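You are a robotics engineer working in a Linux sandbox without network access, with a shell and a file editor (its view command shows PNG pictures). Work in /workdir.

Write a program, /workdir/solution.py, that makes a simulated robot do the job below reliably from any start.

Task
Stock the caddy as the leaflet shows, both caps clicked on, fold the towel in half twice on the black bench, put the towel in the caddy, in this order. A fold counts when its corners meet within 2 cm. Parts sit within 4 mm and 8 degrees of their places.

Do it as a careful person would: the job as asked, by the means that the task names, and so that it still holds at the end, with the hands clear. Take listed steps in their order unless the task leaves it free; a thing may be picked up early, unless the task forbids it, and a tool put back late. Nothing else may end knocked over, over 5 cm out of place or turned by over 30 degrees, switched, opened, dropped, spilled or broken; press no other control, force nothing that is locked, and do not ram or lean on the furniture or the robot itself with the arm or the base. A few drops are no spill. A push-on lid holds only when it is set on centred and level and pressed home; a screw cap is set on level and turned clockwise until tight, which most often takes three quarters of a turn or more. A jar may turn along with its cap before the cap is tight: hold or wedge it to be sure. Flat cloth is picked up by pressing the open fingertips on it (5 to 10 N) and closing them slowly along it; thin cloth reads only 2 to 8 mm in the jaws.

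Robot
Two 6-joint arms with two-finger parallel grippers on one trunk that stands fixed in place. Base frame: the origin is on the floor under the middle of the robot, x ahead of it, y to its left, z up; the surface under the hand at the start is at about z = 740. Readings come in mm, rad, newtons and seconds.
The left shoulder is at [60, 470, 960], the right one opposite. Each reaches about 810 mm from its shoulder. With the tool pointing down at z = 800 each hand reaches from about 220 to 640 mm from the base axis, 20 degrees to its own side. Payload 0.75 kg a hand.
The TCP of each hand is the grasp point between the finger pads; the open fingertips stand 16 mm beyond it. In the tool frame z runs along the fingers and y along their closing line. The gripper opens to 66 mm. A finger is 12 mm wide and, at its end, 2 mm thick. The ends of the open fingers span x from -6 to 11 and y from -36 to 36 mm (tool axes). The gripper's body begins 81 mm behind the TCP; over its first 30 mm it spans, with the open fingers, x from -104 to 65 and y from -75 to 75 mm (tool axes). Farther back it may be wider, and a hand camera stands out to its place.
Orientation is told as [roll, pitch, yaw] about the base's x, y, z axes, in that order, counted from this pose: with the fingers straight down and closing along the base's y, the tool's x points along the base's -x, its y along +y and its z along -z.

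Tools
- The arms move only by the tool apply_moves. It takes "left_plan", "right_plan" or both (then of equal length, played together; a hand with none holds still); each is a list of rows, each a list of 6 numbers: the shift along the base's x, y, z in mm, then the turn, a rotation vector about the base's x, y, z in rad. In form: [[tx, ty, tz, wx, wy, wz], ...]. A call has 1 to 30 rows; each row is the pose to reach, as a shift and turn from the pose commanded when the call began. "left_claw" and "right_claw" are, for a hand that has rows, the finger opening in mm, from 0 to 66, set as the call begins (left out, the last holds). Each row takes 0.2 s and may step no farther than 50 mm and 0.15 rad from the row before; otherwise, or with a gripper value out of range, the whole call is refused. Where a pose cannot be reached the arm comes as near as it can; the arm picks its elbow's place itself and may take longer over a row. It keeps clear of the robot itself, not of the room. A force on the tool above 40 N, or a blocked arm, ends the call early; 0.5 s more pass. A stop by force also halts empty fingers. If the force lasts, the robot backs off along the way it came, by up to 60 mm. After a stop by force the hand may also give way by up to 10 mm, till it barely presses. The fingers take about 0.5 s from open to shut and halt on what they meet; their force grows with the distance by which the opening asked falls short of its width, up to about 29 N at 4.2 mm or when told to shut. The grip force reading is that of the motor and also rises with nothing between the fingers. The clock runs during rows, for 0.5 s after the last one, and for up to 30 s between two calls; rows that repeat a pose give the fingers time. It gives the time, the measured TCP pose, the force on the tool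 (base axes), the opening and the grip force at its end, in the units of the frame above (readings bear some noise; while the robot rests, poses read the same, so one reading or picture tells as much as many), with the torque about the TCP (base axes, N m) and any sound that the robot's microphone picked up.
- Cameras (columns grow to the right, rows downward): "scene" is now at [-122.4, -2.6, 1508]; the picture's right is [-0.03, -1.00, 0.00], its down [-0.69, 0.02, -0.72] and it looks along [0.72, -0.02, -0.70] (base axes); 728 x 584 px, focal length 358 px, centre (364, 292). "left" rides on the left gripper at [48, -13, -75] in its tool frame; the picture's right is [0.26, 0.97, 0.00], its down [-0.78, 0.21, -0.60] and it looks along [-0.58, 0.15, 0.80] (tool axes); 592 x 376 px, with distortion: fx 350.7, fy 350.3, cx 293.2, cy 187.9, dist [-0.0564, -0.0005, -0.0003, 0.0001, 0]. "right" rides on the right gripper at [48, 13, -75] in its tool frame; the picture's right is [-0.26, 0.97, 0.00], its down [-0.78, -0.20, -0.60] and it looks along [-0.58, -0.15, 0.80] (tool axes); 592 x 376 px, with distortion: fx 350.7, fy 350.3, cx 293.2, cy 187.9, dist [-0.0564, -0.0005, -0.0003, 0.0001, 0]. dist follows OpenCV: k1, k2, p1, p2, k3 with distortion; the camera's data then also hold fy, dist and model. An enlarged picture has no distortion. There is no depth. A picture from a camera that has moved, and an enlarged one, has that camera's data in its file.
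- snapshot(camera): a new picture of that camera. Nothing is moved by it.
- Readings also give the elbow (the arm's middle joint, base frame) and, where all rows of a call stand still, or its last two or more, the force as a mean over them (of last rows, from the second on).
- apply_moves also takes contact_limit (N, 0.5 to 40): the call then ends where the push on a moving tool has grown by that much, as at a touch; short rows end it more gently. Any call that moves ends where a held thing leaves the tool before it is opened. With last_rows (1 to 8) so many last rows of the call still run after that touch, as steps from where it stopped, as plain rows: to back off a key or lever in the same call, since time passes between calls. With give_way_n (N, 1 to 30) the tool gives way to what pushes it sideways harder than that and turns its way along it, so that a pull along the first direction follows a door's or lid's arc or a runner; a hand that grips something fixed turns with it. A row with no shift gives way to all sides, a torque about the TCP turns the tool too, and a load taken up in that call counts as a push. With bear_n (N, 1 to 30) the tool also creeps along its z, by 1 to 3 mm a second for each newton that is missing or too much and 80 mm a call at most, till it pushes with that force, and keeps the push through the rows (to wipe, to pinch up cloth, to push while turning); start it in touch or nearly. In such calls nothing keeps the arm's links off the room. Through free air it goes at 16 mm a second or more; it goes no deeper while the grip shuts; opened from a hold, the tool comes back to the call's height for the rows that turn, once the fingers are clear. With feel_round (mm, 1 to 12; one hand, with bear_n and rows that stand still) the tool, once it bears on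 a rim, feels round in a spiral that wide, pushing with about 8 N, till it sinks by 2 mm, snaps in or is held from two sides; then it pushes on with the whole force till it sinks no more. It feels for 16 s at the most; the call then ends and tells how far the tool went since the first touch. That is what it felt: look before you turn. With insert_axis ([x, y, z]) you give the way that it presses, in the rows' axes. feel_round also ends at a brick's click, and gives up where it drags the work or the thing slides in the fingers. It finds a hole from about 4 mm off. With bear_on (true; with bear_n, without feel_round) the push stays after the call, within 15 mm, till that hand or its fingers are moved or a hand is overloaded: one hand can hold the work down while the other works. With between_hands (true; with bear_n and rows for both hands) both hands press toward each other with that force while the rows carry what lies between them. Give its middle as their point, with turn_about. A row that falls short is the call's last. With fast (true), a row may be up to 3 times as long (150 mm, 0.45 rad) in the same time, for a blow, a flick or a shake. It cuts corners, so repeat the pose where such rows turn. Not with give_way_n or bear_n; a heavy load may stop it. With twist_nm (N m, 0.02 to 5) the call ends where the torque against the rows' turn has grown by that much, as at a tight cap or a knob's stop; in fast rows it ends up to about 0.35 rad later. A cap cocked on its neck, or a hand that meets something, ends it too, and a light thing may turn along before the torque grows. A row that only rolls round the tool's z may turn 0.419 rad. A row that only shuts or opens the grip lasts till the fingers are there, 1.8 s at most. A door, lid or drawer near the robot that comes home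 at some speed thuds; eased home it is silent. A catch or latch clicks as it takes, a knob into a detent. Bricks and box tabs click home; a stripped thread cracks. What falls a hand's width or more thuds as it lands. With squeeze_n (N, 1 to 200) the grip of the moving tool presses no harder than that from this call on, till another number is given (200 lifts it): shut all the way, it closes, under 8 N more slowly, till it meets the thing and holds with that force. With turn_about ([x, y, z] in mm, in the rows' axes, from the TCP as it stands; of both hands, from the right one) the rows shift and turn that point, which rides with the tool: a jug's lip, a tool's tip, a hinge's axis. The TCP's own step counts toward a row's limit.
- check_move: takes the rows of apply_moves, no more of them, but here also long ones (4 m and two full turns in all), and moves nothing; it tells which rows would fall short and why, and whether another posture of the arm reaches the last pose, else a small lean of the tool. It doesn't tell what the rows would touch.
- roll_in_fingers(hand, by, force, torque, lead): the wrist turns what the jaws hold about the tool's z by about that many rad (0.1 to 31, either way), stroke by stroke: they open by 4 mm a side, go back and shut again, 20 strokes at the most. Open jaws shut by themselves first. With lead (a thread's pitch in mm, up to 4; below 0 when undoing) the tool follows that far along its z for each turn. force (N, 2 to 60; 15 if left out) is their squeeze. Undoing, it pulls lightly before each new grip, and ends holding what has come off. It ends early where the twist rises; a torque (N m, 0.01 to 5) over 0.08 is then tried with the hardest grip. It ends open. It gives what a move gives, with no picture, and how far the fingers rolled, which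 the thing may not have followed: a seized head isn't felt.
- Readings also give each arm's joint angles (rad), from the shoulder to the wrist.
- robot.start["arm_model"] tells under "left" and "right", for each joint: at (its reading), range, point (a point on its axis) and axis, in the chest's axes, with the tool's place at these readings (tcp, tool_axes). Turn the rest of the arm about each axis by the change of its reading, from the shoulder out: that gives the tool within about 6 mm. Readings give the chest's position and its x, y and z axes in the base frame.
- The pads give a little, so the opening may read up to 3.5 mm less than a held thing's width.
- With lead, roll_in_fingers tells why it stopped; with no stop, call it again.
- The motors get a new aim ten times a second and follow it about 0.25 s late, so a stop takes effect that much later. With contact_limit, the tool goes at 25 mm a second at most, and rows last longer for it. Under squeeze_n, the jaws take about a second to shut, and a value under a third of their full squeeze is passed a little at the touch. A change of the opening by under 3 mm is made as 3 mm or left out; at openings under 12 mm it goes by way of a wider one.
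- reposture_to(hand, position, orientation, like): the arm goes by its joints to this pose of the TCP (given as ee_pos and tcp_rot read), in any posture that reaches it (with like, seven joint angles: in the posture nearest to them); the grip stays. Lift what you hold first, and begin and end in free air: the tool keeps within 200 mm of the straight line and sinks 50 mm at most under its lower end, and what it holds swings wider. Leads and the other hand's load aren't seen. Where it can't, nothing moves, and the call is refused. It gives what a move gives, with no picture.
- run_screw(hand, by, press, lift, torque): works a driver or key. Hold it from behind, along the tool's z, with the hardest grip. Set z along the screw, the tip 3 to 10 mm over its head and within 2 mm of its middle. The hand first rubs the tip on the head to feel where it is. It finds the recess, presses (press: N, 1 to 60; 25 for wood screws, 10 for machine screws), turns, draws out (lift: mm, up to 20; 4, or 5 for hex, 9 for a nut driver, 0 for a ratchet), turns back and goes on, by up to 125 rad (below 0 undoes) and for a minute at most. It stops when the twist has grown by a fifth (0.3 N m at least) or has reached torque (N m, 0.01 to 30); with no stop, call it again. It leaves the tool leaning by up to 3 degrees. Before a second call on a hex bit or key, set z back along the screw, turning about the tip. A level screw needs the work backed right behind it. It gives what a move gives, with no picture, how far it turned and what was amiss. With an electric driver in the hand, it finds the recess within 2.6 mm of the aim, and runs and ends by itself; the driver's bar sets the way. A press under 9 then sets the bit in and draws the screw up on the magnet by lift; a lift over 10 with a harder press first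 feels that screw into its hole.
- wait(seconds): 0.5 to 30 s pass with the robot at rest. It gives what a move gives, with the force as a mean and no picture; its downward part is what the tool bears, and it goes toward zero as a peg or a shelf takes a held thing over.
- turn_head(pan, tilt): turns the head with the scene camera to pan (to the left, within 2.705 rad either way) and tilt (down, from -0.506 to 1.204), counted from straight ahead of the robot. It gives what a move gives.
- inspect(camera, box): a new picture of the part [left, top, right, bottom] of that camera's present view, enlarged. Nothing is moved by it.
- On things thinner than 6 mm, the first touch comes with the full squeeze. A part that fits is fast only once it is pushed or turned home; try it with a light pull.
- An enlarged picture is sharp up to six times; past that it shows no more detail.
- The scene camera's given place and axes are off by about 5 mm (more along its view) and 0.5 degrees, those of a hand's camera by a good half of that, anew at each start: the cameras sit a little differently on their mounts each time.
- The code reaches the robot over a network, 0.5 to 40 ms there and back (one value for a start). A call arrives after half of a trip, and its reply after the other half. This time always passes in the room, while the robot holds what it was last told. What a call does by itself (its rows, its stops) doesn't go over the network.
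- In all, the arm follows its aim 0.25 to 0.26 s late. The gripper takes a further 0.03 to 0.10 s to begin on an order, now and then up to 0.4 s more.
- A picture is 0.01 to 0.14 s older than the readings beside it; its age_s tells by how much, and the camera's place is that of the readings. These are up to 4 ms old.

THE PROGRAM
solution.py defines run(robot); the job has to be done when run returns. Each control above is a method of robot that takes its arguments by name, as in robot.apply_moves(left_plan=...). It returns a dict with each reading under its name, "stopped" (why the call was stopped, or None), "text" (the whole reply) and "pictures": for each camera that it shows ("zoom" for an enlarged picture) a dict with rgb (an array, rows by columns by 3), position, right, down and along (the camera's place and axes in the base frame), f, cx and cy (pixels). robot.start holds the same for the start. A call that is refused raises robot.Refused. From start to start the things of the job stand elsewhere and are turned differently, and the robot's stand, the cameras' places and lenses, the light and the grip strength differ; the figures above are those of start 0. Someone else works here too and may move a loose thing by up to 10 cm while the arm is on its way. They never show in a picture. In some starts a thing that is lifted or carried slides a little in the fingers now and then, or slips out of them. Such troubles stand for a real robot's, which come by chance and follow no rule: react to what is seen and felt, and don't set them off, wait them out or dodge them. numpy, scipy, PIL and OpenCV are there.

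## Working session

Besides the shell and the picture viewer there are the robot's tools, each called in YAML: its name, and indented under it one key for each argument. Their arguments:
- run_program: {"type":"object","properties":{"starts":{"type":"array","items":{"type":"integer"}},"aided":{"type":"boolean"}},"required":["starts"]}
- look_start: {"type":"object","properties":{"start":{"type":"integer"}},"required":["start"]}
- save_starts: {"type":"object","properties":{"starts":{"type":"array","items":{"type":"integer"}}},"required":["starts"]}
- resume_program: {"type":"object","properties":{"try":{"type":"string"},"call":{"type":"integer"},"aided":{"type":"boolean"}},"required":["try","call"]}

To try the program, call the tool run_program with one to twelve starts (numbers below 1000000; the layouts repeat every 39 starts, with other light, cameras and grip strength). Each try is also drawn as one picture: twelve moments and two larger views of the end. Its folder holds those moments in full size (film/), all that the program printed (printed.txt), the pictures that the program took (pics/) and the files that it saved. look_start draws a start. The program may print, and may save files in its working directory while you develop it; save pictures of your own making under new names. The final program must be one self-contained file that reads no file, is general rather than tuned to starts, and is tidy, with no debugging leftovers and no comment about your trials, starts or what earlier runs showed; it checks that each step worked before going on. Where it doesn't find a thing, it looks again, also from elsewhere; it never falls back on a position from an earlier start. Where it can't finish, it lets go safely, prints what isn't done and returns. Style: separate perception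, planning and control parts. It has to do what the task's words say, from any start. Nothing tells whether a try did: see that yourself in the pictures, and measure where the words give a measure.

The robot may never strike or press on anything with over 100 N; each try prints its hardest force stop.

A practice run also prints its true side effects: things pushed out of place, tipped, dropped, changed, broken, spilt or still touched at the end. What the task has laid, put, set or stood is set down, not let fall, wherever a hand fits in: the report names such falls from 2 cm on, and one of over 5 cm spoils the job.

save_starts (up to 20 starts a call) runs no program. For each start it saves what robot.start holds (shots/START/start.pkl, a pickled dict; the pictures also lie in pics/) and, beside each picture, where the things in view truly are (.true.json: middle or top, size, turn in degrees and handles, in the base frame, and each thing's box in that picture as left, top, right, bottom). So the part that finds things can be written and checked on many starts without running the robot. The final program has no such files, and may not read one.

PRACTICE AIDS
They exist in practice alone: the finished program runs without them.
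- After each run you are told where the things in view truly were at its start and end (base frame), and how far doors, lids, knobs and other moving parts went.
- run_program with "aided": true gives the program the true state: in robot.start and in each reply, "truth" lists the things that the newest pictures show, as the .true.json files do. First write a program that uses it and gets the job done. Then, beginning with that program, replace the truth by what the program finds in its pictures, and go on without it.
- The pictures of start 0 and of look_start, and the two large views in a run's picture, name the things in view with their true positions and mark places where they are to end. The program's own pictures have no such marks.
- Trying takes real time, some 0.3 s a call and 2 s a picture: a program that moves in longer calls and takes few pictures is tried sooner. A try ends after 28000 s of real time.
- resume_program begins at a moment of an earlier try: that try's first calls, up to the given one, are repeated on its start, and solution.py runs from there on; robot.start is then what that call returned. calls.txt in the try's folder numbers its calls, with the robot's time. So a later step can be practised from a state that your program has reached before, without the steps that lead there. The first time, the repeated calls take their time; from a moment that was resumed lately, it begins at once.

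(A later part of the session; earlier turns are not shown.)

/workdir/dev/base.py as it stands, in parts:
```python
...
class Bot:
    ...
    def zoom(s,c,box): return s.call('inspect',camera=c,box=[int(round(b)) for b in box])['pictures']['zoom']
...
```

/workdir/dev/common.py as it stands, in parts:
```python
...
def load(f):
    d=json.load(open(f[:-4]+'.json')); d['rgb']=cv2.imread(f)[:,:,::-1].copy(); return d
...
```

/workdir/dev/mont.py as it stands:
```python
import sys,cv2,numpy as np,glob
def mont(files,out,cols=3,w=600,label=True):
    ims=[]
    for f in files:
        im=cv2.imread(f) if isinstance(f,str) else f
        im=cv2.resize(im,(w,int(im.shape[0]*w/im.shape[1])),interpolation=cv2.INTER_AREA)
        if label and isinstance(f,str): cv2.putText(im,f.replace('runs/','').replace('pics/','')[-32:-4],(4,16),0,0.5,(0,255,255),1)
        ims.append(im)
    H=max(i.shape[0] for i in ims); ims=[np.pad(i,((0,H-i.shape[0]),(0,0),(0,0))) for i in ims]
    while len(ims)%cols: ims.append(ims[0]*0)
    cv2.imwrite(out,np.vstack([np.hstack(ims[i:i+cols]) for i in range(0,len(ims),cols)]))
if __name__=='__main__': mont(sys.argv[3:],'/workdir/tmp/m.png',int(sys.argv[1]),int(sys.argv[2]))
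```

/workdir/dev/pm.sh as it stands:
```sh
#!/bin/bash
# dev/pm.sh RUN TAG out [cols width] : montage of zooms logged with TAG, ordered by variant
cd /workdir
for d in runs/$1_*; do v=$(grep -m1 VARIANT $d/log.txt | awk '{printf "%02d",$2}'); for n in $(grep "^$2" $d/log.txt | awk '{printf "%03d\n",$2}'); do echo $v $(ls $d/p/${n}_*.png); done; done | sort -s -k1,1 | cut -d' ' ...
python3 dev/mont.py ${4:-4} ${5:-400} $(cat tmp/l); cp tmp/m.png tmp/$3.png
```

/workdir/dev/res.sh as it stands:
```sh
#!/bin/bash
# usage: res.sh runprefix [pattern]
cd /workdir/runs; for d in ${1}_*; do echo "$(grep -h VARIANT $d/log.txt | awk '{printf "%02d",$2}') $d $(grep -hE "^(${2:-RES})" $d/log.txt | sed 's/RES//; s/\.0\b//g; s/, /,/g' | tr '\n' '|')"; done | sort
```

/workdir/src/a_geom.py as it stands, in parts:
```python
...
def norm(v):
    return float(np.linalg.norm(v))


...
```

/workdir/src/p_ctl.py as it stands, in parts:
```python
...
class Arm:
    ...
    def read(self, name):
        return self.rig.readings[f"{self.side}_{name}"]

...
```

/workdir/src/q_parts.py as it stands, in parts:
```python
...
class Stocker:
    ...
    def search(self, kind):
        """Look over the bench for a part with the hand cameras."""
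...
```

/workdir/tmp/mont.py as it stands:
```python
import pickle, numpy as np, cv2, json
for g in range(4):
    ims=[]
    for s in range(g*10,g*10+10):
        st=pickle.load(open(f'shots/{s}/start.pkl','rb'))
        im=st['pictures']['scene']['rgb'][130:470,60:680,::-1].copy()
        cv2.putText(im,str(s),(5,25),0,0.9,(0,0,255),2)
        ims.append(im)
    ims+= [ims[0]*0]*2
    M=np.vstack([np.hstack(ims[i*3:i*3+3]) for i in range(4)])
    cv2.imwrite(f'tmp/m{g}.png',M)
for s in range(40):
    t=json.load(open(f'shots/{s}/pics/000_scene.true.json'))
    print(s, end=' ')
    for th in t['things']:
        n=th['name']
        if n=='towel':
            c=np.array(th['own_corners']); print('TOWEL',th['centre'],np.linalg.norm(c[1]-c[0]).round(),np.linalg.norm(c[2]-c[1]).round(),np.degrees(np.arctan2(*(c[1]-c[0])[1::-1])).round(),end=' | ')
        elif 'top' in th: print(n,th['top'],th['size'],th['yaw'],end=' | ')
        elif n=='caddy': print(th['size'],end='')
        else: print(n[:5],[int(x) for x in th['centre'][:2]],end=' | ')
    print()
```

run_program:
  starts: [23,62,101,179,218,335,452,1,9,15,27,37]
  aided: true

```text
start 23: the program ran to its end; ended at 182 s after 110 calls; force stops 0; side effects: none; picture: runs/035_start23/film.png
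truly, at the start (base frame, mm): round brush middle [291.0, 258.0, 768.0], turned -108.0 degrees; red tape roll middle [744.0, 230.0, 749.0], turned -55.0 degrees; blue tape roll middle [450.0, 245.0, 749.0], turned 56.0 degrees; waste bag roll middle [440.0, 438.0, 770.0], turned -33.0 degrees; peg cap middle [629.0, 247.0, 748.0], turned -99.0 degrees; peg cap middle [562.0, 209.0, 748.0], turned -4.0 degrees; towel middle [432.0, -39.0, 743.0], its own corners [[295.0, 180.0, 743.0], [267.0, -221.0, 743.0], [563.0, -251.0, 743.0], [590.0, 150.0, 743.0]], 100% lying open; black bench top [564.0, -30.0, 740.0], turned 0.0 degrees; caddy top [410.0, -375.0, 744.0], turned -90.0 degrees; caddy middle [448.0, -375.0, 790.0], turned -90.0 degrees
truly, at the end (base frame, mm): round brush middle [332.0, 505.0, 768.0], turned -107.0 degrees; red tape roll middle [744.0, 230.0, 749.0], turned -55.0 degrees; blue tape roll middle [399.0, 500.0, 749.0], turned 57.0 degrees; waste bag roll middle [440.0, 424.0, 770.0], turned -30.0 degrees; peg cap middle [629.0, 247.0, 748.0], turned -99.0 degrees; peg cap middle [468.0, 499.0, 748.0], turned -3.0 degrees; towel middle [401.0, -372.0, 758.0], its own corners [[321.0, -301.0, 765.0], [335.0, -279.0, 747.0], [323.0, -277.0, 752.0], [318.0, -283.0, 759.0]], 28% lying open; black bench top [564.0, -30.0, 740.0], turned 0.0 degrees; caddy top [410.0, -375.0, 744.0], turned -90.0 degrees; caddy middle [447.0, -375.0, 790.0], turned -90.0 degrees

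start 62: the program ran to its end; ended at 184 s after 113 calls; force stops 0; side effects: none; picture: runs/035_start62/film.png
truly, at the start (base frame, mm): round brush middle [291.0, 258.0, 768.0], turned -108.0 degrees; red tape roll middle [744.0, 230.0, 749.0], turned -55.0 degrees; blue tape roll middle [450.0, 245.0, 749.0], turned 56.0 degrees; waste bag roll middle [440.0, 438.0, 770.0], turned -33.0 degrees; peg cap middle [629.0, 247.0, 748.0], turned -99.0 degrees; peg cap middle [562.0, 209.0, 748.0], turned -4.0 degrees; towel middle [432.0, -39.0, 743.0], its own corners [[295.0, 180.0, 743.0], [267.0, -221.0, 743.0], [563.0, -251.0, 743.0], [590.0, 150.0, 743.0]], 100% lying open; black bench top [564.0, -30.0, 740.0], turned 0.0 degrees; caddy top [410.0, -375.0, 744.0], turned -90.0 degrees; caddy middle [448.0, -375.0, 790.0], turned -90.0 degrees; leaflet middle [750.0, -371.0, 873.0], turned -83.0 degrees
truly, at the end (base frame, mm): round brush middle [336.0, 501.0, 768.0], turned -108.0 degrees; red tape roll middle [744.0, 230.0, 749.0], turned -55.0 degrees; blue tape roll middle [402.0, 500.0, 749.0], turned 58.0 degrees; waste bag roll middle [440.0, 426.0, 770.0], turned -30.0 degrees; peg cap middle [629.0, 247.0, 748.0], turned -99.0 degrees; peg cap middle [468.0, 500.0, 748.0], turned -3.0 degrees; towel middle [404.0, -384.0, 757.0], its own corners [[323.0, -306.0, 762.0], [349.0, -282.0, 747.0], [340.0, -290.0, 753.0], [318.0, -293.0, 753.0]], 27% lying open; black bench top [564.0, -30.0, 740.0], turned 0.0 degrees; caddy top [410.0, -375.0, 744.0], turned -90.0 degrees; caddy middle [447.0, -375.0, 790.0], turned -90.0 degrees

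start 101: the program ran to its end; ended at 183 s after 112 calls; force stops 0; side effects: none; picture: runs/035_start101/film.png
truly, at the start (base frame, mm): round brush middle [291.0, 258.0, 768.0], turned -108.0 degrees; red tape roll middle [744.0, 230.0, 749.0], turned -55.0 degrees; blue tape roll middle [450.0, 245.0, 749.0], turned 56.0 degrees; waste bag roll middle [440.0, 438.0, 770.0], turned -33.0 degrees; peg cap middle [629.0, 247.0, 748.0], turned -99.0 degrees; peg cap middle [562.0, 209.0, 748.0], turned -4.0 degrees; towel middle [432.0, -39.0, 743.0], its own corners [[295.0, 180.0, 743.0], [267.0, -221.0, 743.0], [563.0, -251.0, 743.0], [590.0, 150.0, 743.0]], 100% lying open; black bench top [564.0, -30.0, 740.0], turned 0.0 degrees; caddy top [410.0, -375.0, 744.0], turned -90.0 degrees
truly, at the end (base frame, mm): round brush middle [332.0, 500.0, 768.0], turned -107.0 degrees; red tape roll middle [744.0, 230.0, 749.0], turned -55.0 degrees; blue tape roll middle [399.0, 501.0, 749.0], turned 57.0 degrees; waste bag roll middle [440.0, 428.0, 770.0], turned -31.0 degrees; peg cap middle [629.0, 247.0, 748.0], turned -99.0 degrees; peg cap middle [465.0, 503.0, 748.0], turned -5.0 degrees; towel middle [400.0, -392.0, 759.0], its own corners [[308.0, -333.0, 763.0], [332.0, -308.0, 747.0], [316.0, -311.0, 751.0], [304.0, -315.0, 757.0]], 26% lying open; black bench top [564.0, -30.0, 740.0], turned 0.0 degrees; caddy top [410.0, -375.0, 744.0], turned -90.0 degrees; caddy middle [448.0, -375.0, 790.0], turned -90.0 degrees

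start 179: the program ran to its end; ended at 183 s after 113 calls; force stops 0; side effects: none; picture: runs/035_start179/film.png
truly, at the start (base frame, mm): round brush middle [291.0, 258.0, 768.0], turned -108.0 degrees; red tape roll middle [744.0, 230.0, 749.0], turned -55.0 degrees; blue tape roll middle [450.0, 245.0, 749.0], turned 56.0 degrees; waste bag roll middle [440.0, 438.0, 770.0], turned -33.0 degrees; peg cap middle [629.0, 247.0, 748.0], turned -99.0 degrees; peg cap middle [562.0, 209.0, 748.0], turned -4.0 degrees; towel middle [432.0, -39.0, 743.0], its own corners [[295.0, 180.0, 743.0], [267.0, -221.0, 743.0], [563.0, -251.0, 743.0], [590.0, 150.0, 743.0]], 100% lying open; black bench top [564.0, -30.0, 740.0], turned 0.0 degrees; caddy top [410.0, -375.0, 744.0], turned -90.0 degrees; caddy middle [448.0, -375.0, 790.0], turned -90.0 degrees
truly, at the end (base frame, mm): round brush middle [332.0, 505.0, 768.0], turned -107.0 degrees; red tape roll middle [744.0, 230.0, 749.0], turned -55.0 degrees; blue tape roll middle [399.0, 504.0, 749.0], turned 57.0 degrees; waste bag roll middle [440.0, 425.0, 770.0], turned -30.0 degrees; peg cap middle [629.0, 247.0, 748.0], turned -99.0 degrees; peg cap middle [467.0, 504.0, 748.0], turned -6.0 degrees; towel middle [404.0, -382.0, 757.0], its own corners [[336.0, -299.0, 765.0], [343.0, -283.0, 747.0], [333.0, -283.0, 752.0], [331.0, -287.0, 759.0]], 28% lying open; black bench top [564.0, -30.0, 740.0], turned 0.0 degrees; caddy top [410.0, -375.0, 744.0], turned -90.0 degrees; caddy middle [448.0, -375.0, 790.0], turned -90.0 degrees

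start 218: the program ran to its end; ended at 185 s after 115 calls; force stops 0; side effects: none; picture: runs/035_start218/film.png
truly, at the start (base frame, mm): round brush middle [291.0, 258.0, 768.0], turned -108.0 degrees; red tape roll middle [744.0, 230.0, 749.0], turned -55.0 degrees; blue tape roll middle [450.0, 245.0, 749.0], turned 56.0 degrees; waste bag roll middle [440.0, 438.0, 770.0], turned -33.0 degrees; peg cap middle [629.0, 247.0, 748.0], turned -99.0 degrees; peg cap middle [562.0, 209.0, 748.0], turned -4.0 degrees; towel middle [432.0, -39.0, 743.0], its own corners [[295.0, 180.0, 743.0], [267.0, -221.0, 743.0], [563.0, -251.0, 743.0], [590.0, 150.0, 743.0]], 100% lying open; black bench top [564.0, -30.0, 740.0], turned 0.0 degrees; caddy top [410.0, -375.0, 744.0], turned -90.0 degrees; caddy middle [448.0, -375.0, 790.0], turned -90.0 degrees
truly, at the end (base frame, mm): round brush middle [334.0, 504.0, 768.0], turned -108.0 degrees; red tape roll middle [744.0, 230.0, 749.0], turned -55.0 degrees; blue tape roll middle [402.0, 501.0, 749.0], turned 57.0 degrees; waste bag roll middle [440.0, 426.0, 770.0], turned -31.0 degrees; peg cap middle [629.0, 247.0, 748.0], turned -99.0 degrees; peg cap middle [471.0, 502.0, 748.0], turned 1.0 degrees; towel middle [405.0, -386.0, 758.0], its own corners [[326.0, -308.0, 762.0], [346.0, -295.0, 747.0], [329.0, -296.0, 748.0], [316.0, -299.0, 756.0]], 27% lying open; black bench top [564.0, -30.0, 740.0], turned 0.0 degrees; caddy top [410.0, -375.0, 744.0], turned -90.0 degrees; caddy middle [447.0, -375.0, 790.0], turned -90.0 degrees

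start 335: the program ran to its end; ended at 194 s after 117 calls; force stops 0; side effects: none; picture: runs/035_start335/film.png
truly, at the start (base frame, mm): round brush middle [291.0, 258.0, 768.0], turned -108.0 degrees; red tape roll middle [744.0, 230.0, 749.0], turned -55.0 degrees; blue tape roll middle [450.0, 245.0, 749.0], turned 56.0 degrees; waste bag roll middle [440.0, 438.0, 770.0], turned -33.0 degrees; peg cap middle [629.0, 247.0, 748.0], turned -99.0 degrees; peg cap middle [562.0, 209.0, 748.0], turned -4.0 degrees; towel middle [432.0, -39.0, 743.0], its own corners [[295.0, 180.0, 743.0], [267.0, -221.0, 743.0], [563.0, -251.0, 743.0], [590.0, 150.0, 743.0]], 100% lying open; black bench top [564.0, -30.0, 740.0], turned 0.0 degrees; caddy top [410.0, -375.0, 744.0], turned -90.0 degrees; caddy middle [448.0, -375.0, 790.0], turned -90.0 degrees
truly, at the end (base frame, mm): round brush middle [335.0, 505.0, 768.0], turned -107.0 degrees; red tape roll middle [744.0, 230.0, 749.0], turned -55.0 degrees; blue tape roll middle [528.0, 500.0, 749.0], turned 59.0 degrees; waste bag roll middle [440.0, 423.0, 770.0], turned -30.0 degrees; peg cap middle [629.0, 247.0, 748.0], turned -99.0 degrees; peg cap middle [467.0, 498.0, 748.0], turned -6.0 degrees; towel middle [409.0, -383.0, 757.0], its own corners [[341.0, -301.0, 765.0], [356.0, -280.0, 747.0], [345.0, -276.0, 752.0], [336.0, -288.0, 759.0]], 27% lying open; black bench top [564.0, -30.0, 740.0], turned 0.0 degrees; caddy top [410.0, -375.0, 744.0], turned -90.0 degrees; caddy middle [448.0, -375.0, 790.0], turned -90.0 degrees

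start 452: the program ran to its end; ended at 180 s after 110 calls; force stops 0; side effects: none; picture: runs/035_start452/film.png
truly, at the start (base frame, mm): round brush middle [291.0, 258.0, 768.0], turned -108.0 degrees; red tape roll middle [744.0, 230.0, 749.0], turned -55.0 degrees; blue tape roll middle [450.0, 245.0, 749.0], turned 56.0 degrees; waste bag roll middle [440.0, 438.0, 770.0], turned -33.0 degrees; peg cap middle [629.0, 247.0, 748.0], turned -99.0 degrees; peg cap middle [562.0, 209.0, 748.0], turned -4.0 degrees; towel middle [432.0, -39.0, 743.0], its own corners [[295.0, 180.0, 743.0], [267.0, -221.0, 743.0], [563.0, -251.0, 743.0], [590.0, 150.0, 743.0]], 100% lying open; black bench top [564.0, -30.0, 740.0], turned 0.0 degrees; caddy top [410.0, -375.0, 744.0], turned -90.0 degrees; caddy middle [448.0, -375.0, 790.0], turned -90.0 degrees
truly, at the end (base frame, mm): round brush middle [332.0, 503.0, 768.0], turned -107.0 degrees; red tape roll middle [744.0, 230.0, 749.0], turned -55.0 degrees; blue tape roll middle [400.0, 500.0, 749.0], turned 57.0 degrees; waste bag roll middle [440.0, 425.0, 770.0], turned -30.0 degrees; peg cap middle [629.0, 247.0, 748.0], turned -99.0 degrees; peg cap middle [468.0, 499.0, 748.0], turned -5.0 degrees; towel middle [407.0, -383.0, 756.0], its own corners [[357.0, -301.0, 771.0], [334.0, -285.0, 747.0], [342.0, -278.0, 752.0], [340.0, -285.0, 761.0]], 27% lying open; black bench top [564.0, -30.0, 740.0], turned 0.0 degrees; caddy top [410.0, -375.0, 744.0], turned -90.0 degrees; caddy middle [447.0, -375.0, 790.0], turned -90.0 degrees

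start 1: the program ran to its end; ended at 164 s after 105 calls; force stops 0; side effects: none; picture: runs/035_start1/film.png
truly, at the start (base frame, mm): round brush middle [244.0, 275.0, 768.0], turned 168.0 degrees; red tape roll middle [540.0, 407.0, 749.0], turned -113.0 degrees; blue tape roll middle [335.0, 242.0, 749.0], turned -109.0 degrees; waste bag roll middle [310.0, 405.0, 770.0], turned 28.0 degrees; peg cap middle [614.0, 235.0, 748.0], turned -56.0 degrees; peg cap middle [620.0, 350.0, 748.0], turned 21.0 degrees; towel middle [419.0, -24.0, 743.0], its own corners [[274.0, 190.0, 743.0], [261.0, -212.0, 743.0], [557.0, -231.0, 743.0], [571.0, 170.0, 743.0]], 100% lying open; black bench top [514.0, -30.0, 740.0], turned 0.0 degrees; caddy top [360.0, -375.0, 744.0], turned -90.0 degrees; caddy middle [398.0, -375.0, 790.0], turned -90.0 degrees
truly, at the end (base frame, mm): round brush middle [244.0, 275.0, 768.0], turned 168.0 degrees; red tape roll middle [540.0, 407.0, 749.0], turned -113.0 degrees; blue tape roll middle [329.0, 500.0, 749.0], turned -109.0 degrees; waste bag roll middle [310.0, 405.0, 770.0], turned 28.0 degrees; peg cap middle [614.0, 235.0, 748.0], turned -56.0 degrees; peg cap middle [620.0, 350.0, 748.0], turned 21.0 degrees; towel middle [347.0, -384.0, 757.0], its own corners [[272.0, -302.0, 766.0], [285.0, -294.0, 747.0], [279.0, -289.0, 752.0], [267.0, -287.0, 759.0]], 27% lying open; black bench top [514.0, -30.0, 740.0], turned 0.0 degrees; caddy top [360.0, -375.0, 744.0], turned -90.0 degrees; caddy middle [397.0, -375.0, 790.0], turned -90.0 degrees; leaflet middle [713.0, -358.0, 873.0], turned -93.0 degrees

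start 9: the program ran to its end; ended at 160 s after 104 calls; force stops 0; side effects: none; picture: runs/035_start9/film.png
truly, at the start (base frame, mm): round brush middle [609.0, 299.0, 768.0], turned 67.0 degrees; red tape roll middle [354.0, 438.0, 749.0], turned -143.0 degrees; blue tape roll middle [387.0, 243.0, 749.0], turned 163.0 degrees; waste bag roll middle [280.0, 439.0, 770.0], turned -11.0 degrees; peg cap middle [248.0, 339.0, 748.0], turned 49.0 degrees; peg cap middle [434.0, 389.0, 748.0], turned -149.0 degrees; towel middle [452.0, -9.0, 743.0], its own corners [[294.0, 196.0, 743.0], [305.0, -206.0, 743.0], [602.0, -208.0, 743.0], [591.0, 194.0, 743.0]], 100% lying open; black bench top [514.0, -30.0, 740.0], turned 0.0 degrees; caddy top [360.0, -375.0, 744.0], turned -90.0 degrees; caddy middle [398.0, -375.0, 790.0], turned -90.0 degrees
truly, at the end (base frame, mm): round brush middle [609.0, 299.0, 768.0], turned 67.0 degrees; red tape roll middle [354.0, 438.0, 749.0], turned -143.0 degrees; blue tape roll middle [329.0, 500.0, 749.0], turned 163.0 degrees; waste bag roll middle [280.0, 439.0, 770.0], turned -11.0 degrees; peg cap middle [248.0, 339.0, 748.0], turned 49.0 degrees; peg cap middle [435.0, 391.0, 748.0], turned -149.0 degrees; towel middle [340.0, -383.0, 758.0], its own corners [[262.0, -307.0, 764.0], [279.0, -285.0, 747.0], [268.0, -292.0, 753.0], [257.0, -290.0, 759.0]], 27% lying open; black bench top [514.0, -30.0, 740.0], turned 0.0 degrees; caddy top [360.0, -375.0, 744.0], turned -90.0 degrees; caddy middle [397.0, -375.0, 790.0], turned -90.0 degrees

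start 15: the program ran to its end; ended at 183 s after 108 calls; force stops 0; side effects: none; picture: runs/035_start15/film.png
truly, at the start (base frame, mm): round brush middle [697.0, 350.0, 768.0], turned -23.0 degrees; red tape roll middle [594.0, 323.0, 749.0], turned 7.0 degrees; blue tape roll middle [426.0, 238.0, 749.0], turned -90.0 degrees; waste bag roll middle [565.0, 233.0, 770.0], turned -97.0 degrees; peg cap middle [333.0, 224.0, 748.0], turned 162.0 degrees; peg cap middle [680.0, 186.0, 748.0], turned -170.0 degrees; towel middle [467.0, -38.0, 743.0], its own corners [[307.0, 166.0, 743.0], [321.0, -236.0, 743.0], [618.0, -236.0, 743.0], [604.0, 166.0, 743.0]], 100% lying open; black bench top [614.0, -30.0, 740.0], turned 0.0 degrees; caddy top [460.0, -375.0, 744.0], turned -90.0 degrees; caddy middle [498.0, -375.0, 790.0], turned -90.0 degrees
truly, at the end (base frame, mm): round brush middle [697.0, 350.0, 768.0], turned -23.0 degrees; red tape roll middle [594.0, 323.0, 749.0], turned 7.0 degrees; blue tape roll middle [397.0, 500.0, 749.0], turned -89.0 degrees; waste bag roll middle [334.0, 496.0, 770.0], turned -98.0 degrees; peg cap middle [460.0, 501.0, 748.0], turned 161.0 degrees; peg cap middle [680.0, 186.0, 748.0], turned -170.0 degrees; towel middle [451.0, -385.0, 758.0], its own corners [[373.0, -305.0, 764.0], [392.0, -291.0, 747.0], [385.0, -289.0, 752.0], [371.0, -288.0, 758.0]], 27% lying open; black bench top [614.0, -30.0, 740.0], turned 0.0 degrees; caddy top [460.0, -375.0, 744.0], turned -90.0 degrees; caddy middle [497.0, -375.0, 790.0], turned -90.0 degrees

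start 27: the program ran to its end; ended at 31 s after 18 calls; force stops 0; side effects: none; picture: runs/035_start27/film.png
truly, at the start (base frame, mm): round brush middle [417.0, 453.0, 768.0], turned -120.0 degrees; red tape roll middle [681.0, 152.0, 749.0], turned -125.0 degrees; blue tape roll middle [342.0, 334.0, 749.0], turned 35.0 degrees; waste bag roll middle [481.0, 223.0, 770.0], turned -109.0 degrees; peg cap middle [618.0, 357.0, 748.0], turned 127.0 degrees; peg cap middle [593.0, 235.0, 748.0], turned -39.0 degrees; towel middle [470.0, -26.0, 743.0], its own corners [[329.0, 191.0, 743.0], [309.0, -211.0, 743.0], [605.0, -236.0, 743.0], [625.0, 166.0, 743.0]], 100% lying open; black bench top [614.0, -30.0, 740.0], turned 0.0 degrees; caddy top [460.0, -375.0, 744.0], turned -90.0 degrees
truly, at the end (base frame, mm): round brush middle [429.0, 444.0, 768.0], turned -118.0 degrees; red tape roll middle [681.0, 152.0, 749.0], turned -125.0 degrees; blue tape roll middle [394.0, 500.0, 749.0], turned 33.0 degrees; waste bag roll middle [330.0, 500.0, 770.0], turned -116.0 degrees; peg cap middle [618.0, 357.0, 748.0], turned 127.0 degrees; peg cap middle [593.0, 235.0, 748.0], turned -39.0 degrees; towel middle [470.0, -26.0, 743.0], its own corners [[329.0, 191.0, 743.0], [309.0, -211.0, 743.0], [605.0, -236.0, 743.0], [625.0, 166.0, 743.0]], 100% lying open; black bench top [614.0, -30.0, 740.0], turned 0.0 degrees; caddy top [460.0, -375.0, 744.0], turned -90.0 degrees; caddy middle [498.0, -375.0, 790.0], turned -90.0 degrees

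start 37: the program ran to its end; ended at 179 s after 110 calls; force stops 0; side effects: none; picture: runs/035_start37/film.png
truly, at the start (base frame, mm): round brush middle [358.0, 423.0, 768.0], turned 113.0 degrees; red tape roll middle [572.0, 416.0, 749.0], turned 31.0 degrees; blue tape roll middle [478.0, 237.0, 749.0], turned -101.0 degrees; waste bag roll middle [501.0, 487.0, 770.0], turned -97.0 degrees; peg cap middle [356.0, 302.0, 748.0], turned 112.0 degrees; peg cap middle [563.0, 286.0, 748.0], turned -41.0 degrees; towel middle [516.0, -44.0, 743.0], its own corners [[365.0, 166.0, 743.0], [363.0, -236.0, 743.0], [660.0, -247.0, 743.0], [662.0, 154.0, 743.0]], 100% lying open; black bench top [614.0, -30.0, 740.0], turned 0.0 degrees; caddy top [460.0, -375.0, 744.0], turned -90.0 degrees; caddy middle [498.0, -375.0, 790.0], turned -90.0 degrees
truly, at the end (base frame, mm): round brush middle [358.0, 423.0, 768.0], turned 113.0 degrees; red tape roll middle [572.0, 416.0, 749.0], turned 31.0 degrees; blue tape roll middle [328.0, 500.0, 749.0], turned -101.0 degrees; waste bag roll middle [501.0, 487.0, 770.0], turned -97.0 degrees; peg cap middle [396.0, 500.0, 748.0], turned 112.0 degrees; peg cap middle [460.0, 501.0, 748.0], turned -40.0 degrees; towel middle [460.0, -392.0, 759.0], its own corners [[383.0, -309.0, 764.0], [404.0, -302.0, 747.0], [389.0, -301.0, 751.0], [378.0, -298.0, 758.0]], 25% lying open; black bench top [614.0, -30.0, 740.0], turned 0.0 degrees; caddy top [460.0, -375.0, 744.0], turned -90.0 degrees; caddy middle [497.0, -375.0, 790.0], turned -90.0 degrees
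```

```bash
cd /workdir && dev/res.sh 035
```

```text
00 035_start23  0 46 28 -15| sh 1 3.4| op 3.8 3.8| F1 [8,-10] [8,-9]| sh 1.1| sh -6.6| op 6.3| mv [1,14] sl [-1,1] pe [3,1] le [-1,-1]| F2 16 [[6,2],[8,-9],[10,-13]]| TW 17 [[9,2],[7,-10],[9,-14]]| op 8.8| T 26 [[14,22],[12,-2],[17,4]]|
01 035_start9  3 50 28 -15| sh -1.2 1| op 4.2 3.8| F1 [7,-10] [10,-11]| sh -4.3| sh -4.4| op 6.8| mv [4,28] sl [0,0] pe [1,-2] le [1,-2]| F2 23 [[14,0],[10,-11],[18,-15]]| TW 24 [[17,1],[8,-12],[17,-17]]| op 11.4| T 28 [[17,22],[11,7],[22,5]]|
02 035_start218  -3 54 28 -15| sh -1 -0.1| op 4.2 5.2| F1 [12,-14] [12,-12]| sh -1.4| sh -3.7| op 6.6| mv [2,17] sl [0,0] pe [-0,0] le [2,-3]| F2 25 [[11,0],[12,-11],[22,-11]]| TW 26 [[16,1],[9,-14],[21,-15]]| op 10.8| T 30 [[20,13],[17,1],[30,4]]|
03 035_start37  6 58 28 -15| sh -3.3 -6.3| op 4.4 4.2| F1 [10,-13] [14,-14]| sh -6.4| sh -0.8| op 6.2| mv [3,24] sl [-1,0] pe [1,-1] le [-1,-0]| F2 29 [[12,-9],[14,-13],[20,-21]]| TW 30 [[13,-10],[11,-16],[16,-25]]| op 9.5| T 26 [[21,7],[15,-1],[26,-4]]|
04 035_start1  -6 46 28 -25| sh -2 -1| op 5.1 5.7| F1 [8,-14] [4,-10]| sh -4.4| sh -6.1| op 6.3| mv [-1,23] sl [0,0] pe [2,-1] le [-2,-1]| F2 19 [[7,-2],[4,-11],[12,-15]]| TW 19 [[10,0],[1,-11],[9,-17]]| op 9| T 19 [[13,8],[6,-5],[18,-7]]|
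05 035_start452  9 50 28 -25| sh 0.5 0.3| op 5.1 4.6| F1 [9,-19] [-18,-18]| sh 1.8| sh -4.1| op 6.2| mv [1,22] sl [0,0] pe [0,0] le [-1,-1]| F2 34 [[-29,14],[-17,-18],[-14,-14]]| TW 32 [[-21,18],[-17,-14],[-13,-10]]| op 8.9| T 28 [[-23,16],[-8,-7],[-6,-0]]|
06 035_start179  0 54 28 -25| sh -3.3 -1.6| op 3.5 4.9| F1 [7,-12] [7,-10]| sh -2.4| sh -8.2| op 7| mv [1,7] sl [-1,0] pe [1,-1] le [-1,-2]| F2 14 [[1,0],[8,-9],[9,-11]]| TW 14 [[6,2],[7,-11],[9,-11]]| op 11| T 17 [[7,16],[10,0],[12,4]]|
07 035_start101  3 58 28 -25| sh 2.7 1.6| op 3.8 3.8| F1 [6,-11] [9,-9]| sh 3.1| sh -0.5| op 6.1| mv [4,12] sl [-1,0] pe [-1,1] le [-2,-1]| F2 20 [[14,6],[10,-8],[18,-9]]| TW 21 [[16,4],[8,-10],[17,-13]]| op 13.4| T 35 [[24,25],[16,3],[28,7]]|
08 035_start15  -3 50 34 -15| sh -2.6 -0.1| op 6.2 5.8| F1 [4,-13] [7,-10]| sh -6.5| sh -2.6| op 6.4| mv [3,24] sl [0,0] pe [1,-1] le [0,0]| F2 22 [[14,-2],[7,-9],[16,-15]]| TW 21 [[16,-3],[4,-10],[13,-17]]| op 10.3| T 24 [[19,14],[7,-2],[21,-3]]|
09 035_start62  6 54 34 -15| sh 2.1 0.3| op 5.5 5.7| F1 [7,-13] [5,-10]| sh -0.8| sh -0.4| op 6.5| mv [6,11] sl [0,-1] pe [0,-0] le [1,-3]| F2 29 [[20,6],[6,-9],[28,-7]]| TW 29 [[24,3],[4,-11],[25,-14]]| op 10.3| T 35 [[26,24],[9,8],[31,11]]|
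10 035_start335  -6 50 22 -20| sh 2.8 3.3| op 3.8 4.6| F1 [8,-14] [9,-12]| sh -1| sh -3.7| op 6.4| mv [-0,13] sl [0,0] pe [1,-0] le [1,-2]| F2 16 [[5,4],[8,-12],[12,-8]]| TW 18 [[11,4],[7,-14],[12,-10]]| op 8.8| T 26 [[15,21],[11,-4],[20,8]]|
11 035_start27  9 54 22 -20| ERR n.py",line 1378,in survey|
```

```bash
cd /workdir; cat > dev/stage.py <<'EOF'
import sys,glob,json,re,numpy as np
np.set_printoptions(precision=0,suppress=True,linewidth=200)
run=sys.argv[1]; tags=sys.argv[2:]
out=[]
for d in glob.glob(f'/workdir/runs/{run}_*'):
    L=open(d+'/log.txt').read(); v=int(re.search(r'VARIANT (\d+)',L).group(1)); s=f'{v:02d}'
    for t in tags:
        for m in re.finditer(r'^'+t+r' (\d+)',L,re.M):
            f=glob.glob(d+f'/p/{int(m.group(1)):03d}_*.json')
            T=[x for x in json.load(open(f[0]))['truth'] if x['name']=='towel']
            if not T: s+=f' | {t} none'; continue
            C=np.array(T[0]['own_corners']); s+=f' | {t} b{C[1].round().astype(int).tolist()} '+str((C-C[1])[[2,3,0]].round().astype(int).tolist()).replace(', ',',')
    out.append(s)
print('\n'.join(sorted(out)))
EOF
python3 dev/stage.py 035 PICW PICH PIC3; dev/pm.sh 035 PIC3 a 4 400; dev/pm.sh 035 PICH b 4 400; tail -3 runs/035_start27/log.txt | cut -c1-400
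```

```text
00 | PICW b[378, 154, 743] [[-7,10,5],[-9,14,12],[-9,-2,21]] | PICH b[331, -202, 743] [[-9,8,5],[-14,4,9],[-10,-10,17]] | PIC3 b[335, -279, 747] [[-12,2,5],[-17,-4,12],[-14,-22,18]]
01 | PICW b[396, 172, 743] [[-8,12,5],[-17,17,12],[-17,-1,17]] | PICH b[278, -217, 743] [[-11,3,4],[-21,6,9],[-19,-7,23]] | PIC3 b[279, -285, 747] [[-11,-7,6],[-22,-5,12],[-17,-22,17]]
02 | PICW b[404, 151, 743] [[-9,14,4],[-21,15,11],[-16,-1,19]] | PICH b[338, -223, 743] [[-13,7,0],[-25,6,8],[-16,-1,24]] | PIC3 b[346, -295, 747] [[-17,-1,1],[-30,-4,9],[-20,-13,15]]
03 | PICW b[406, 164, 743] [[-11,16,3],[-16,25,10],[-13,10,17]] | PICH b[401, -226, 743] [[-14,7,1],[-23,12,7],[-19,1,23]] | PIC3 b[404, -302, 747] [[-15,1,4],[-26,4,11],[-21,-7,17]]
04 | PICW b[409, 170, 743] [[-1,11,5],[-9,17,12],[-10,0,21]] | PICH b[285, -215, 743] [[-5,9,3],[-14,13,7],[-11,0,16]] | PIC3 b[285, -294, 747] [[-6,5,5],[-18,7,12],[-13,-8,19]]
05 | PICW b[359, 153, 743] [[17,14,3],[13,10,14],[21,-18,23]] | PICH b[331, -209, 743] [[13,15,2],[8,8,10],[23,-8,27]] | PIC3 b[334, -285, 747] [[8,7,5],[6,0,14],[23,-16,24]]
06 | PICW b[383, 149, 743] [[-7,11,5],[-9,11,12],[-6,-2,19]] | PICH b[335, -213, 743] [[-10,5,4],[-12,3,10],[-7,-7,21]] | PIC3 b[343, -283, 747] [[-10,0,5],[-12,-4,12],[-7,-16,18]]
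07 | PICW b[375, 145, 743] [[-8,10,5],[-17,13,12],[-16,-4,24]] | PICH b[321, -240, 755] [[-13,0,10],[-24,1,22],[-19,-13,37]] | PIC3 b[332, -308, 747] [[-16,-3,4],[-28,-7,10],[-24,-25,16]]
08 | PICW b[399, 174, 743] [[-4,10,5],[-13,17,11],[-16,3,17]] | PICH b[390, -216, 743] [[-6,8,3],[-18,11,7],[-19,-3,18]] | PIC3 b[392, -291, 747] [[-7,2,5],[-21,3,11],[-19,-14,17]]
09 | PICW b[394, 131, 743] [[-4,11,5],[-25,14,6],[-24,-3,16]] | PICH b[340, -216, 743] [[-7,4,4],[-29,2,8],[-24,-10,21]] | PIC3 b[349, -282, 747] [[-9,-8,6],[-31,-11,6],[-26,-24,15]]
10 | PICW b[390, 155, 743] [[-7,14,5],[-12,10,12],[-11,-4,20]] | PICH b[351, -201, 743] [[-9,11,4],[-17,-1,10],[-14,-15,19]] | PIC3 b[356, -280, 747] [[-11,4,5],[-20,-8,12],[-15,-21,18]]
11
    raise Failure("the caddy is not to be seen")
<run_path>.Failure: the caddy is not to be seen
```

View /workdir/tmp/a.png

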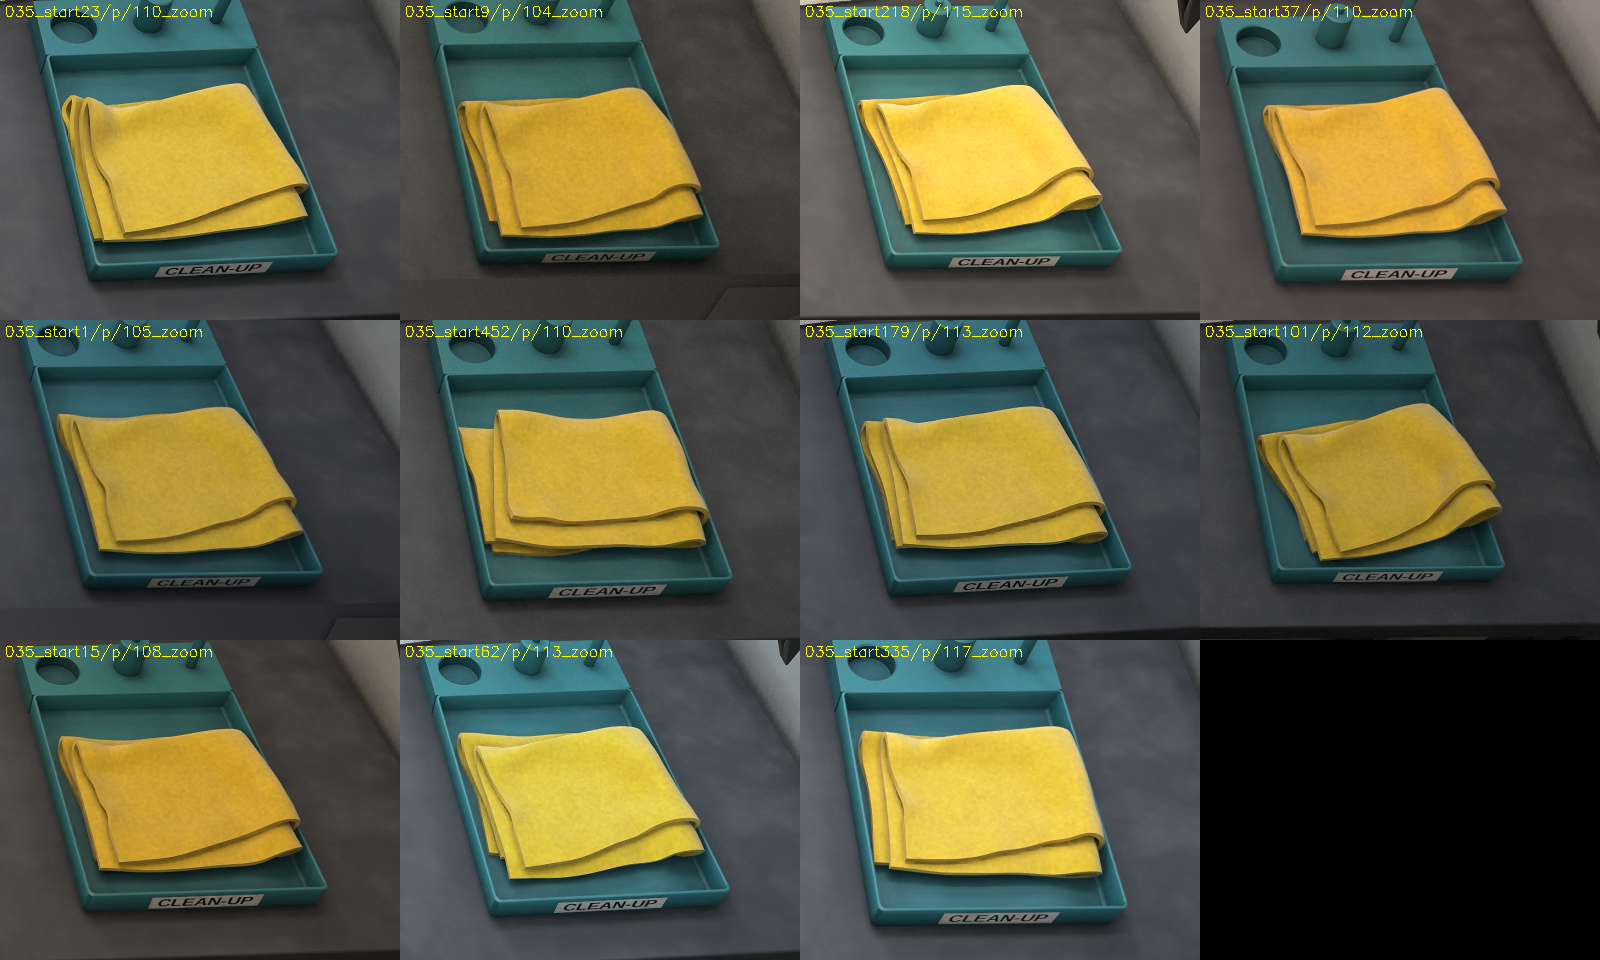

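View /workdir/tmp/b.png

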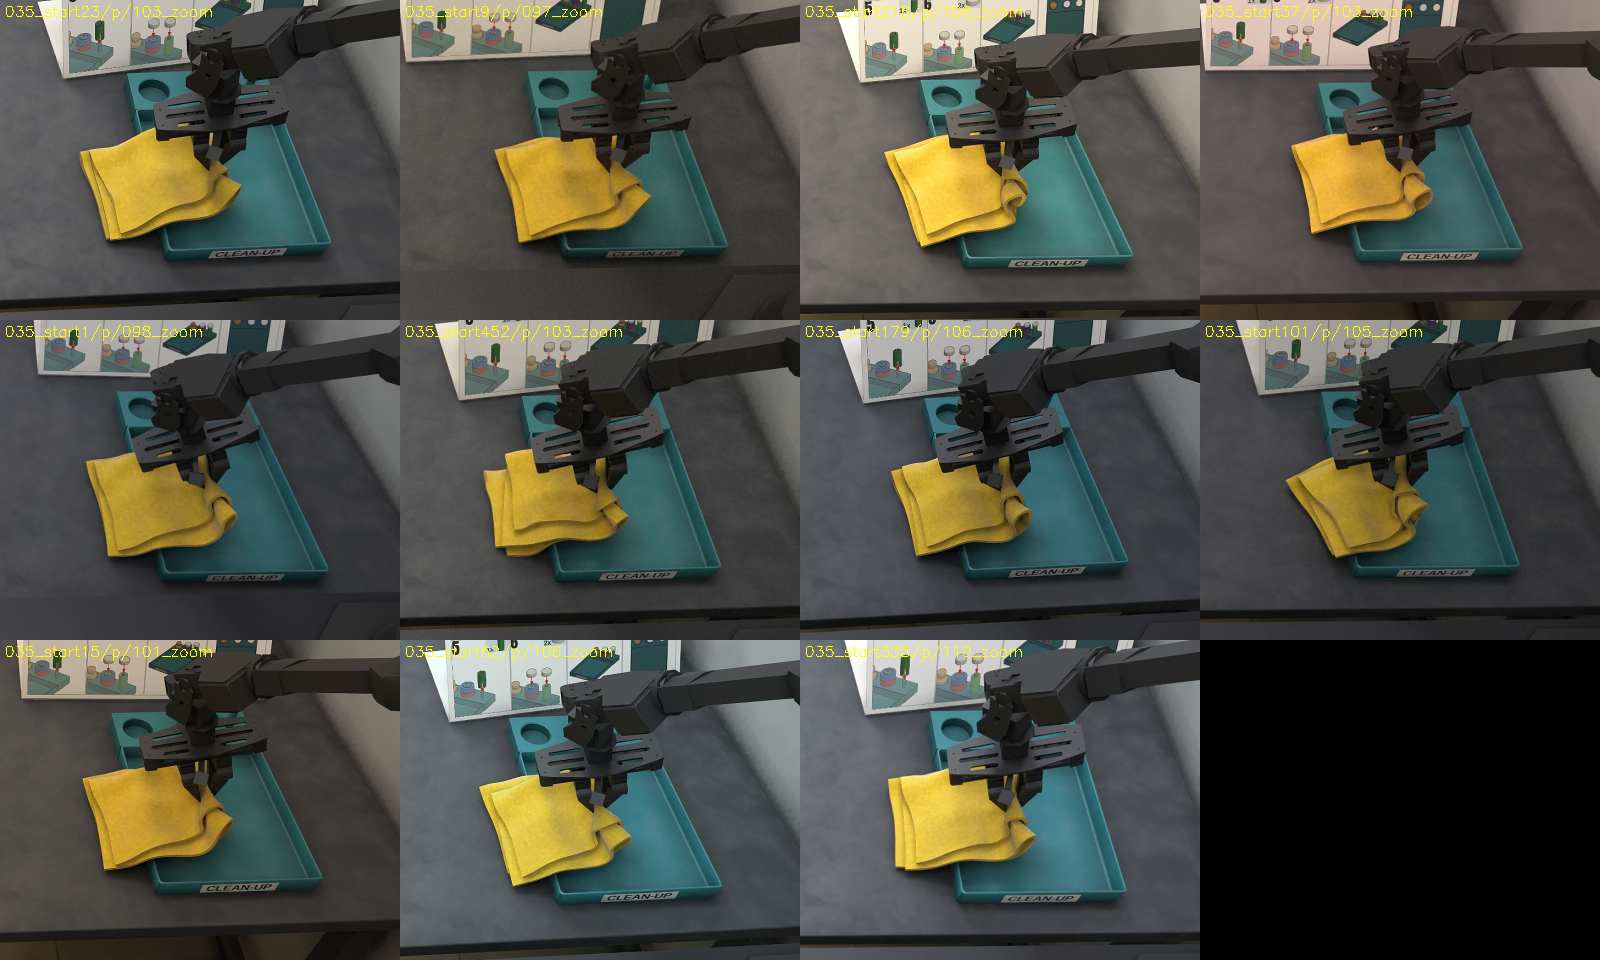

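```bash
cd /workdir && grep -E "scene caddy|^ #" runs/035_start27/log.txt | tail -4 | cut -c1-250; ls runs/035_start27/p; cat > tmp/a1.py <<'EOF'
import glob,json,re,numpy as np
for d in sorted(glob.glob('runs/035_*')):
    L=open(d+'/log.txt').read(); m=re.search(r'RES mv (\[.*?\])',L)
    if not m: continue
    Cs=[]
    for f in sorted(glob.glob(d+'/p/*zoom.json')):
        T=[x for x in json.load(open(f))['truth'] if x['name']=='towel']
        if T:
            C=np.array(T[0]['own_corners'])
            if np.linalg.norm(C[1]-C[2])<40 and np.linalg.norm(C[0]-C[1])>200: Cs.append(C)
    print(d[9:],m.group(1),(Cs[-1]-Cs[0]).round().astype(int).tolist(),'strip dir',(Cs[0][0]-Cs[0][1]).round()[:2])
EOF
python3 tmp/a1.py; python3 dev/mont.py 2 700 $(ls runs/035_start27/p/*zoom.png | tail -2)
```

```text
 # 13 25.8 apply L [397.0, 501.3, 842.9] F [0.0, 0.0, -5.4] op 65.7  
 # 15 28.3 apply L [339.9, 479.6, 1029.9] F [-0.7, 1.3, -3.9] op 65.7  
 # 16 31.2 apply R [339.2, -479.5, 1032.5] F [5.8, 0.6, 2.7] op 65.9  
scene caddy [543.1, -370.6, 740.0] yaw -0.3 tilt 0.0 q 0.39 0.54 537 true [460.0, -375.0, 744.0] -90.0
003_scene.json
003_scene.png
014_scene.json
014_scene.png
017_zoom.json
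017_zoom.png
018_zoom.json
018_zoom.png
start1 [-1.0, 23.0] [[-17, -1, 19], [-1, 23, 0], [-1, 22, 0], [1, 3, 38]] strip dir [ -5. 403.]
start101 [4.0, 12.0] [[-14, -5, 21], [6, 17, 0], [7, 18, 0], [4, -6, 42]] strip dir [ -2. 401.]
start15 [3.0, 24.0] [[-17, 4, 17], [3, 24, 0], [3, 25, 0], [-4, 6, 40]] strip dir [ 16. 401.]
start179 [1.0, 7.0] [[-12, -12, 20], [3, 10, 0], [3, 10, 0], [1, -8, 38]] strip dir [ -9. 400.]
start218 [2.0, 17.0] [[-20, -6, 22], [5, 20, 0], [5, 21, 0], [-7, -4, 43]] strip dir [-10. 400.]
start23 [1.0, 14.0] [[-13, -6, 23], [4, 15, 0], [3, 16, 0], [4, -8, 45]] strip dir [ -7. 399.]
start335 [-0.0, 13.0] [[-16, -12, 23], [2, 15, 0], [1, 15, 0], [1, -11, 45]] strip dir [ -9. 401.]
start37 [3.0, 24.0] [[-18, 1, 16], [4, 25, 0], [3, 26, 1], [-3, 1, 42]] strip dir [ 14. 399.]
start452 [1.0, 22.0] [[-21, -23, 38], [3, 23, 0], [4, 22, 1], [-7, -13, 51]] strip dir [-12. 399.]
start62 [6.0, 11.0] [[-19, -5, 18], [6, 16, 0], [7, 16, 0], [-6, 2, 30]] strip dir [ -8. 401.]
start9 [4.0, 28.0] [[-15, 3, 19], [6, 29, 0], [6, 29, 0], [-7, 6, 42]] strip dir [  6. 401.]
```

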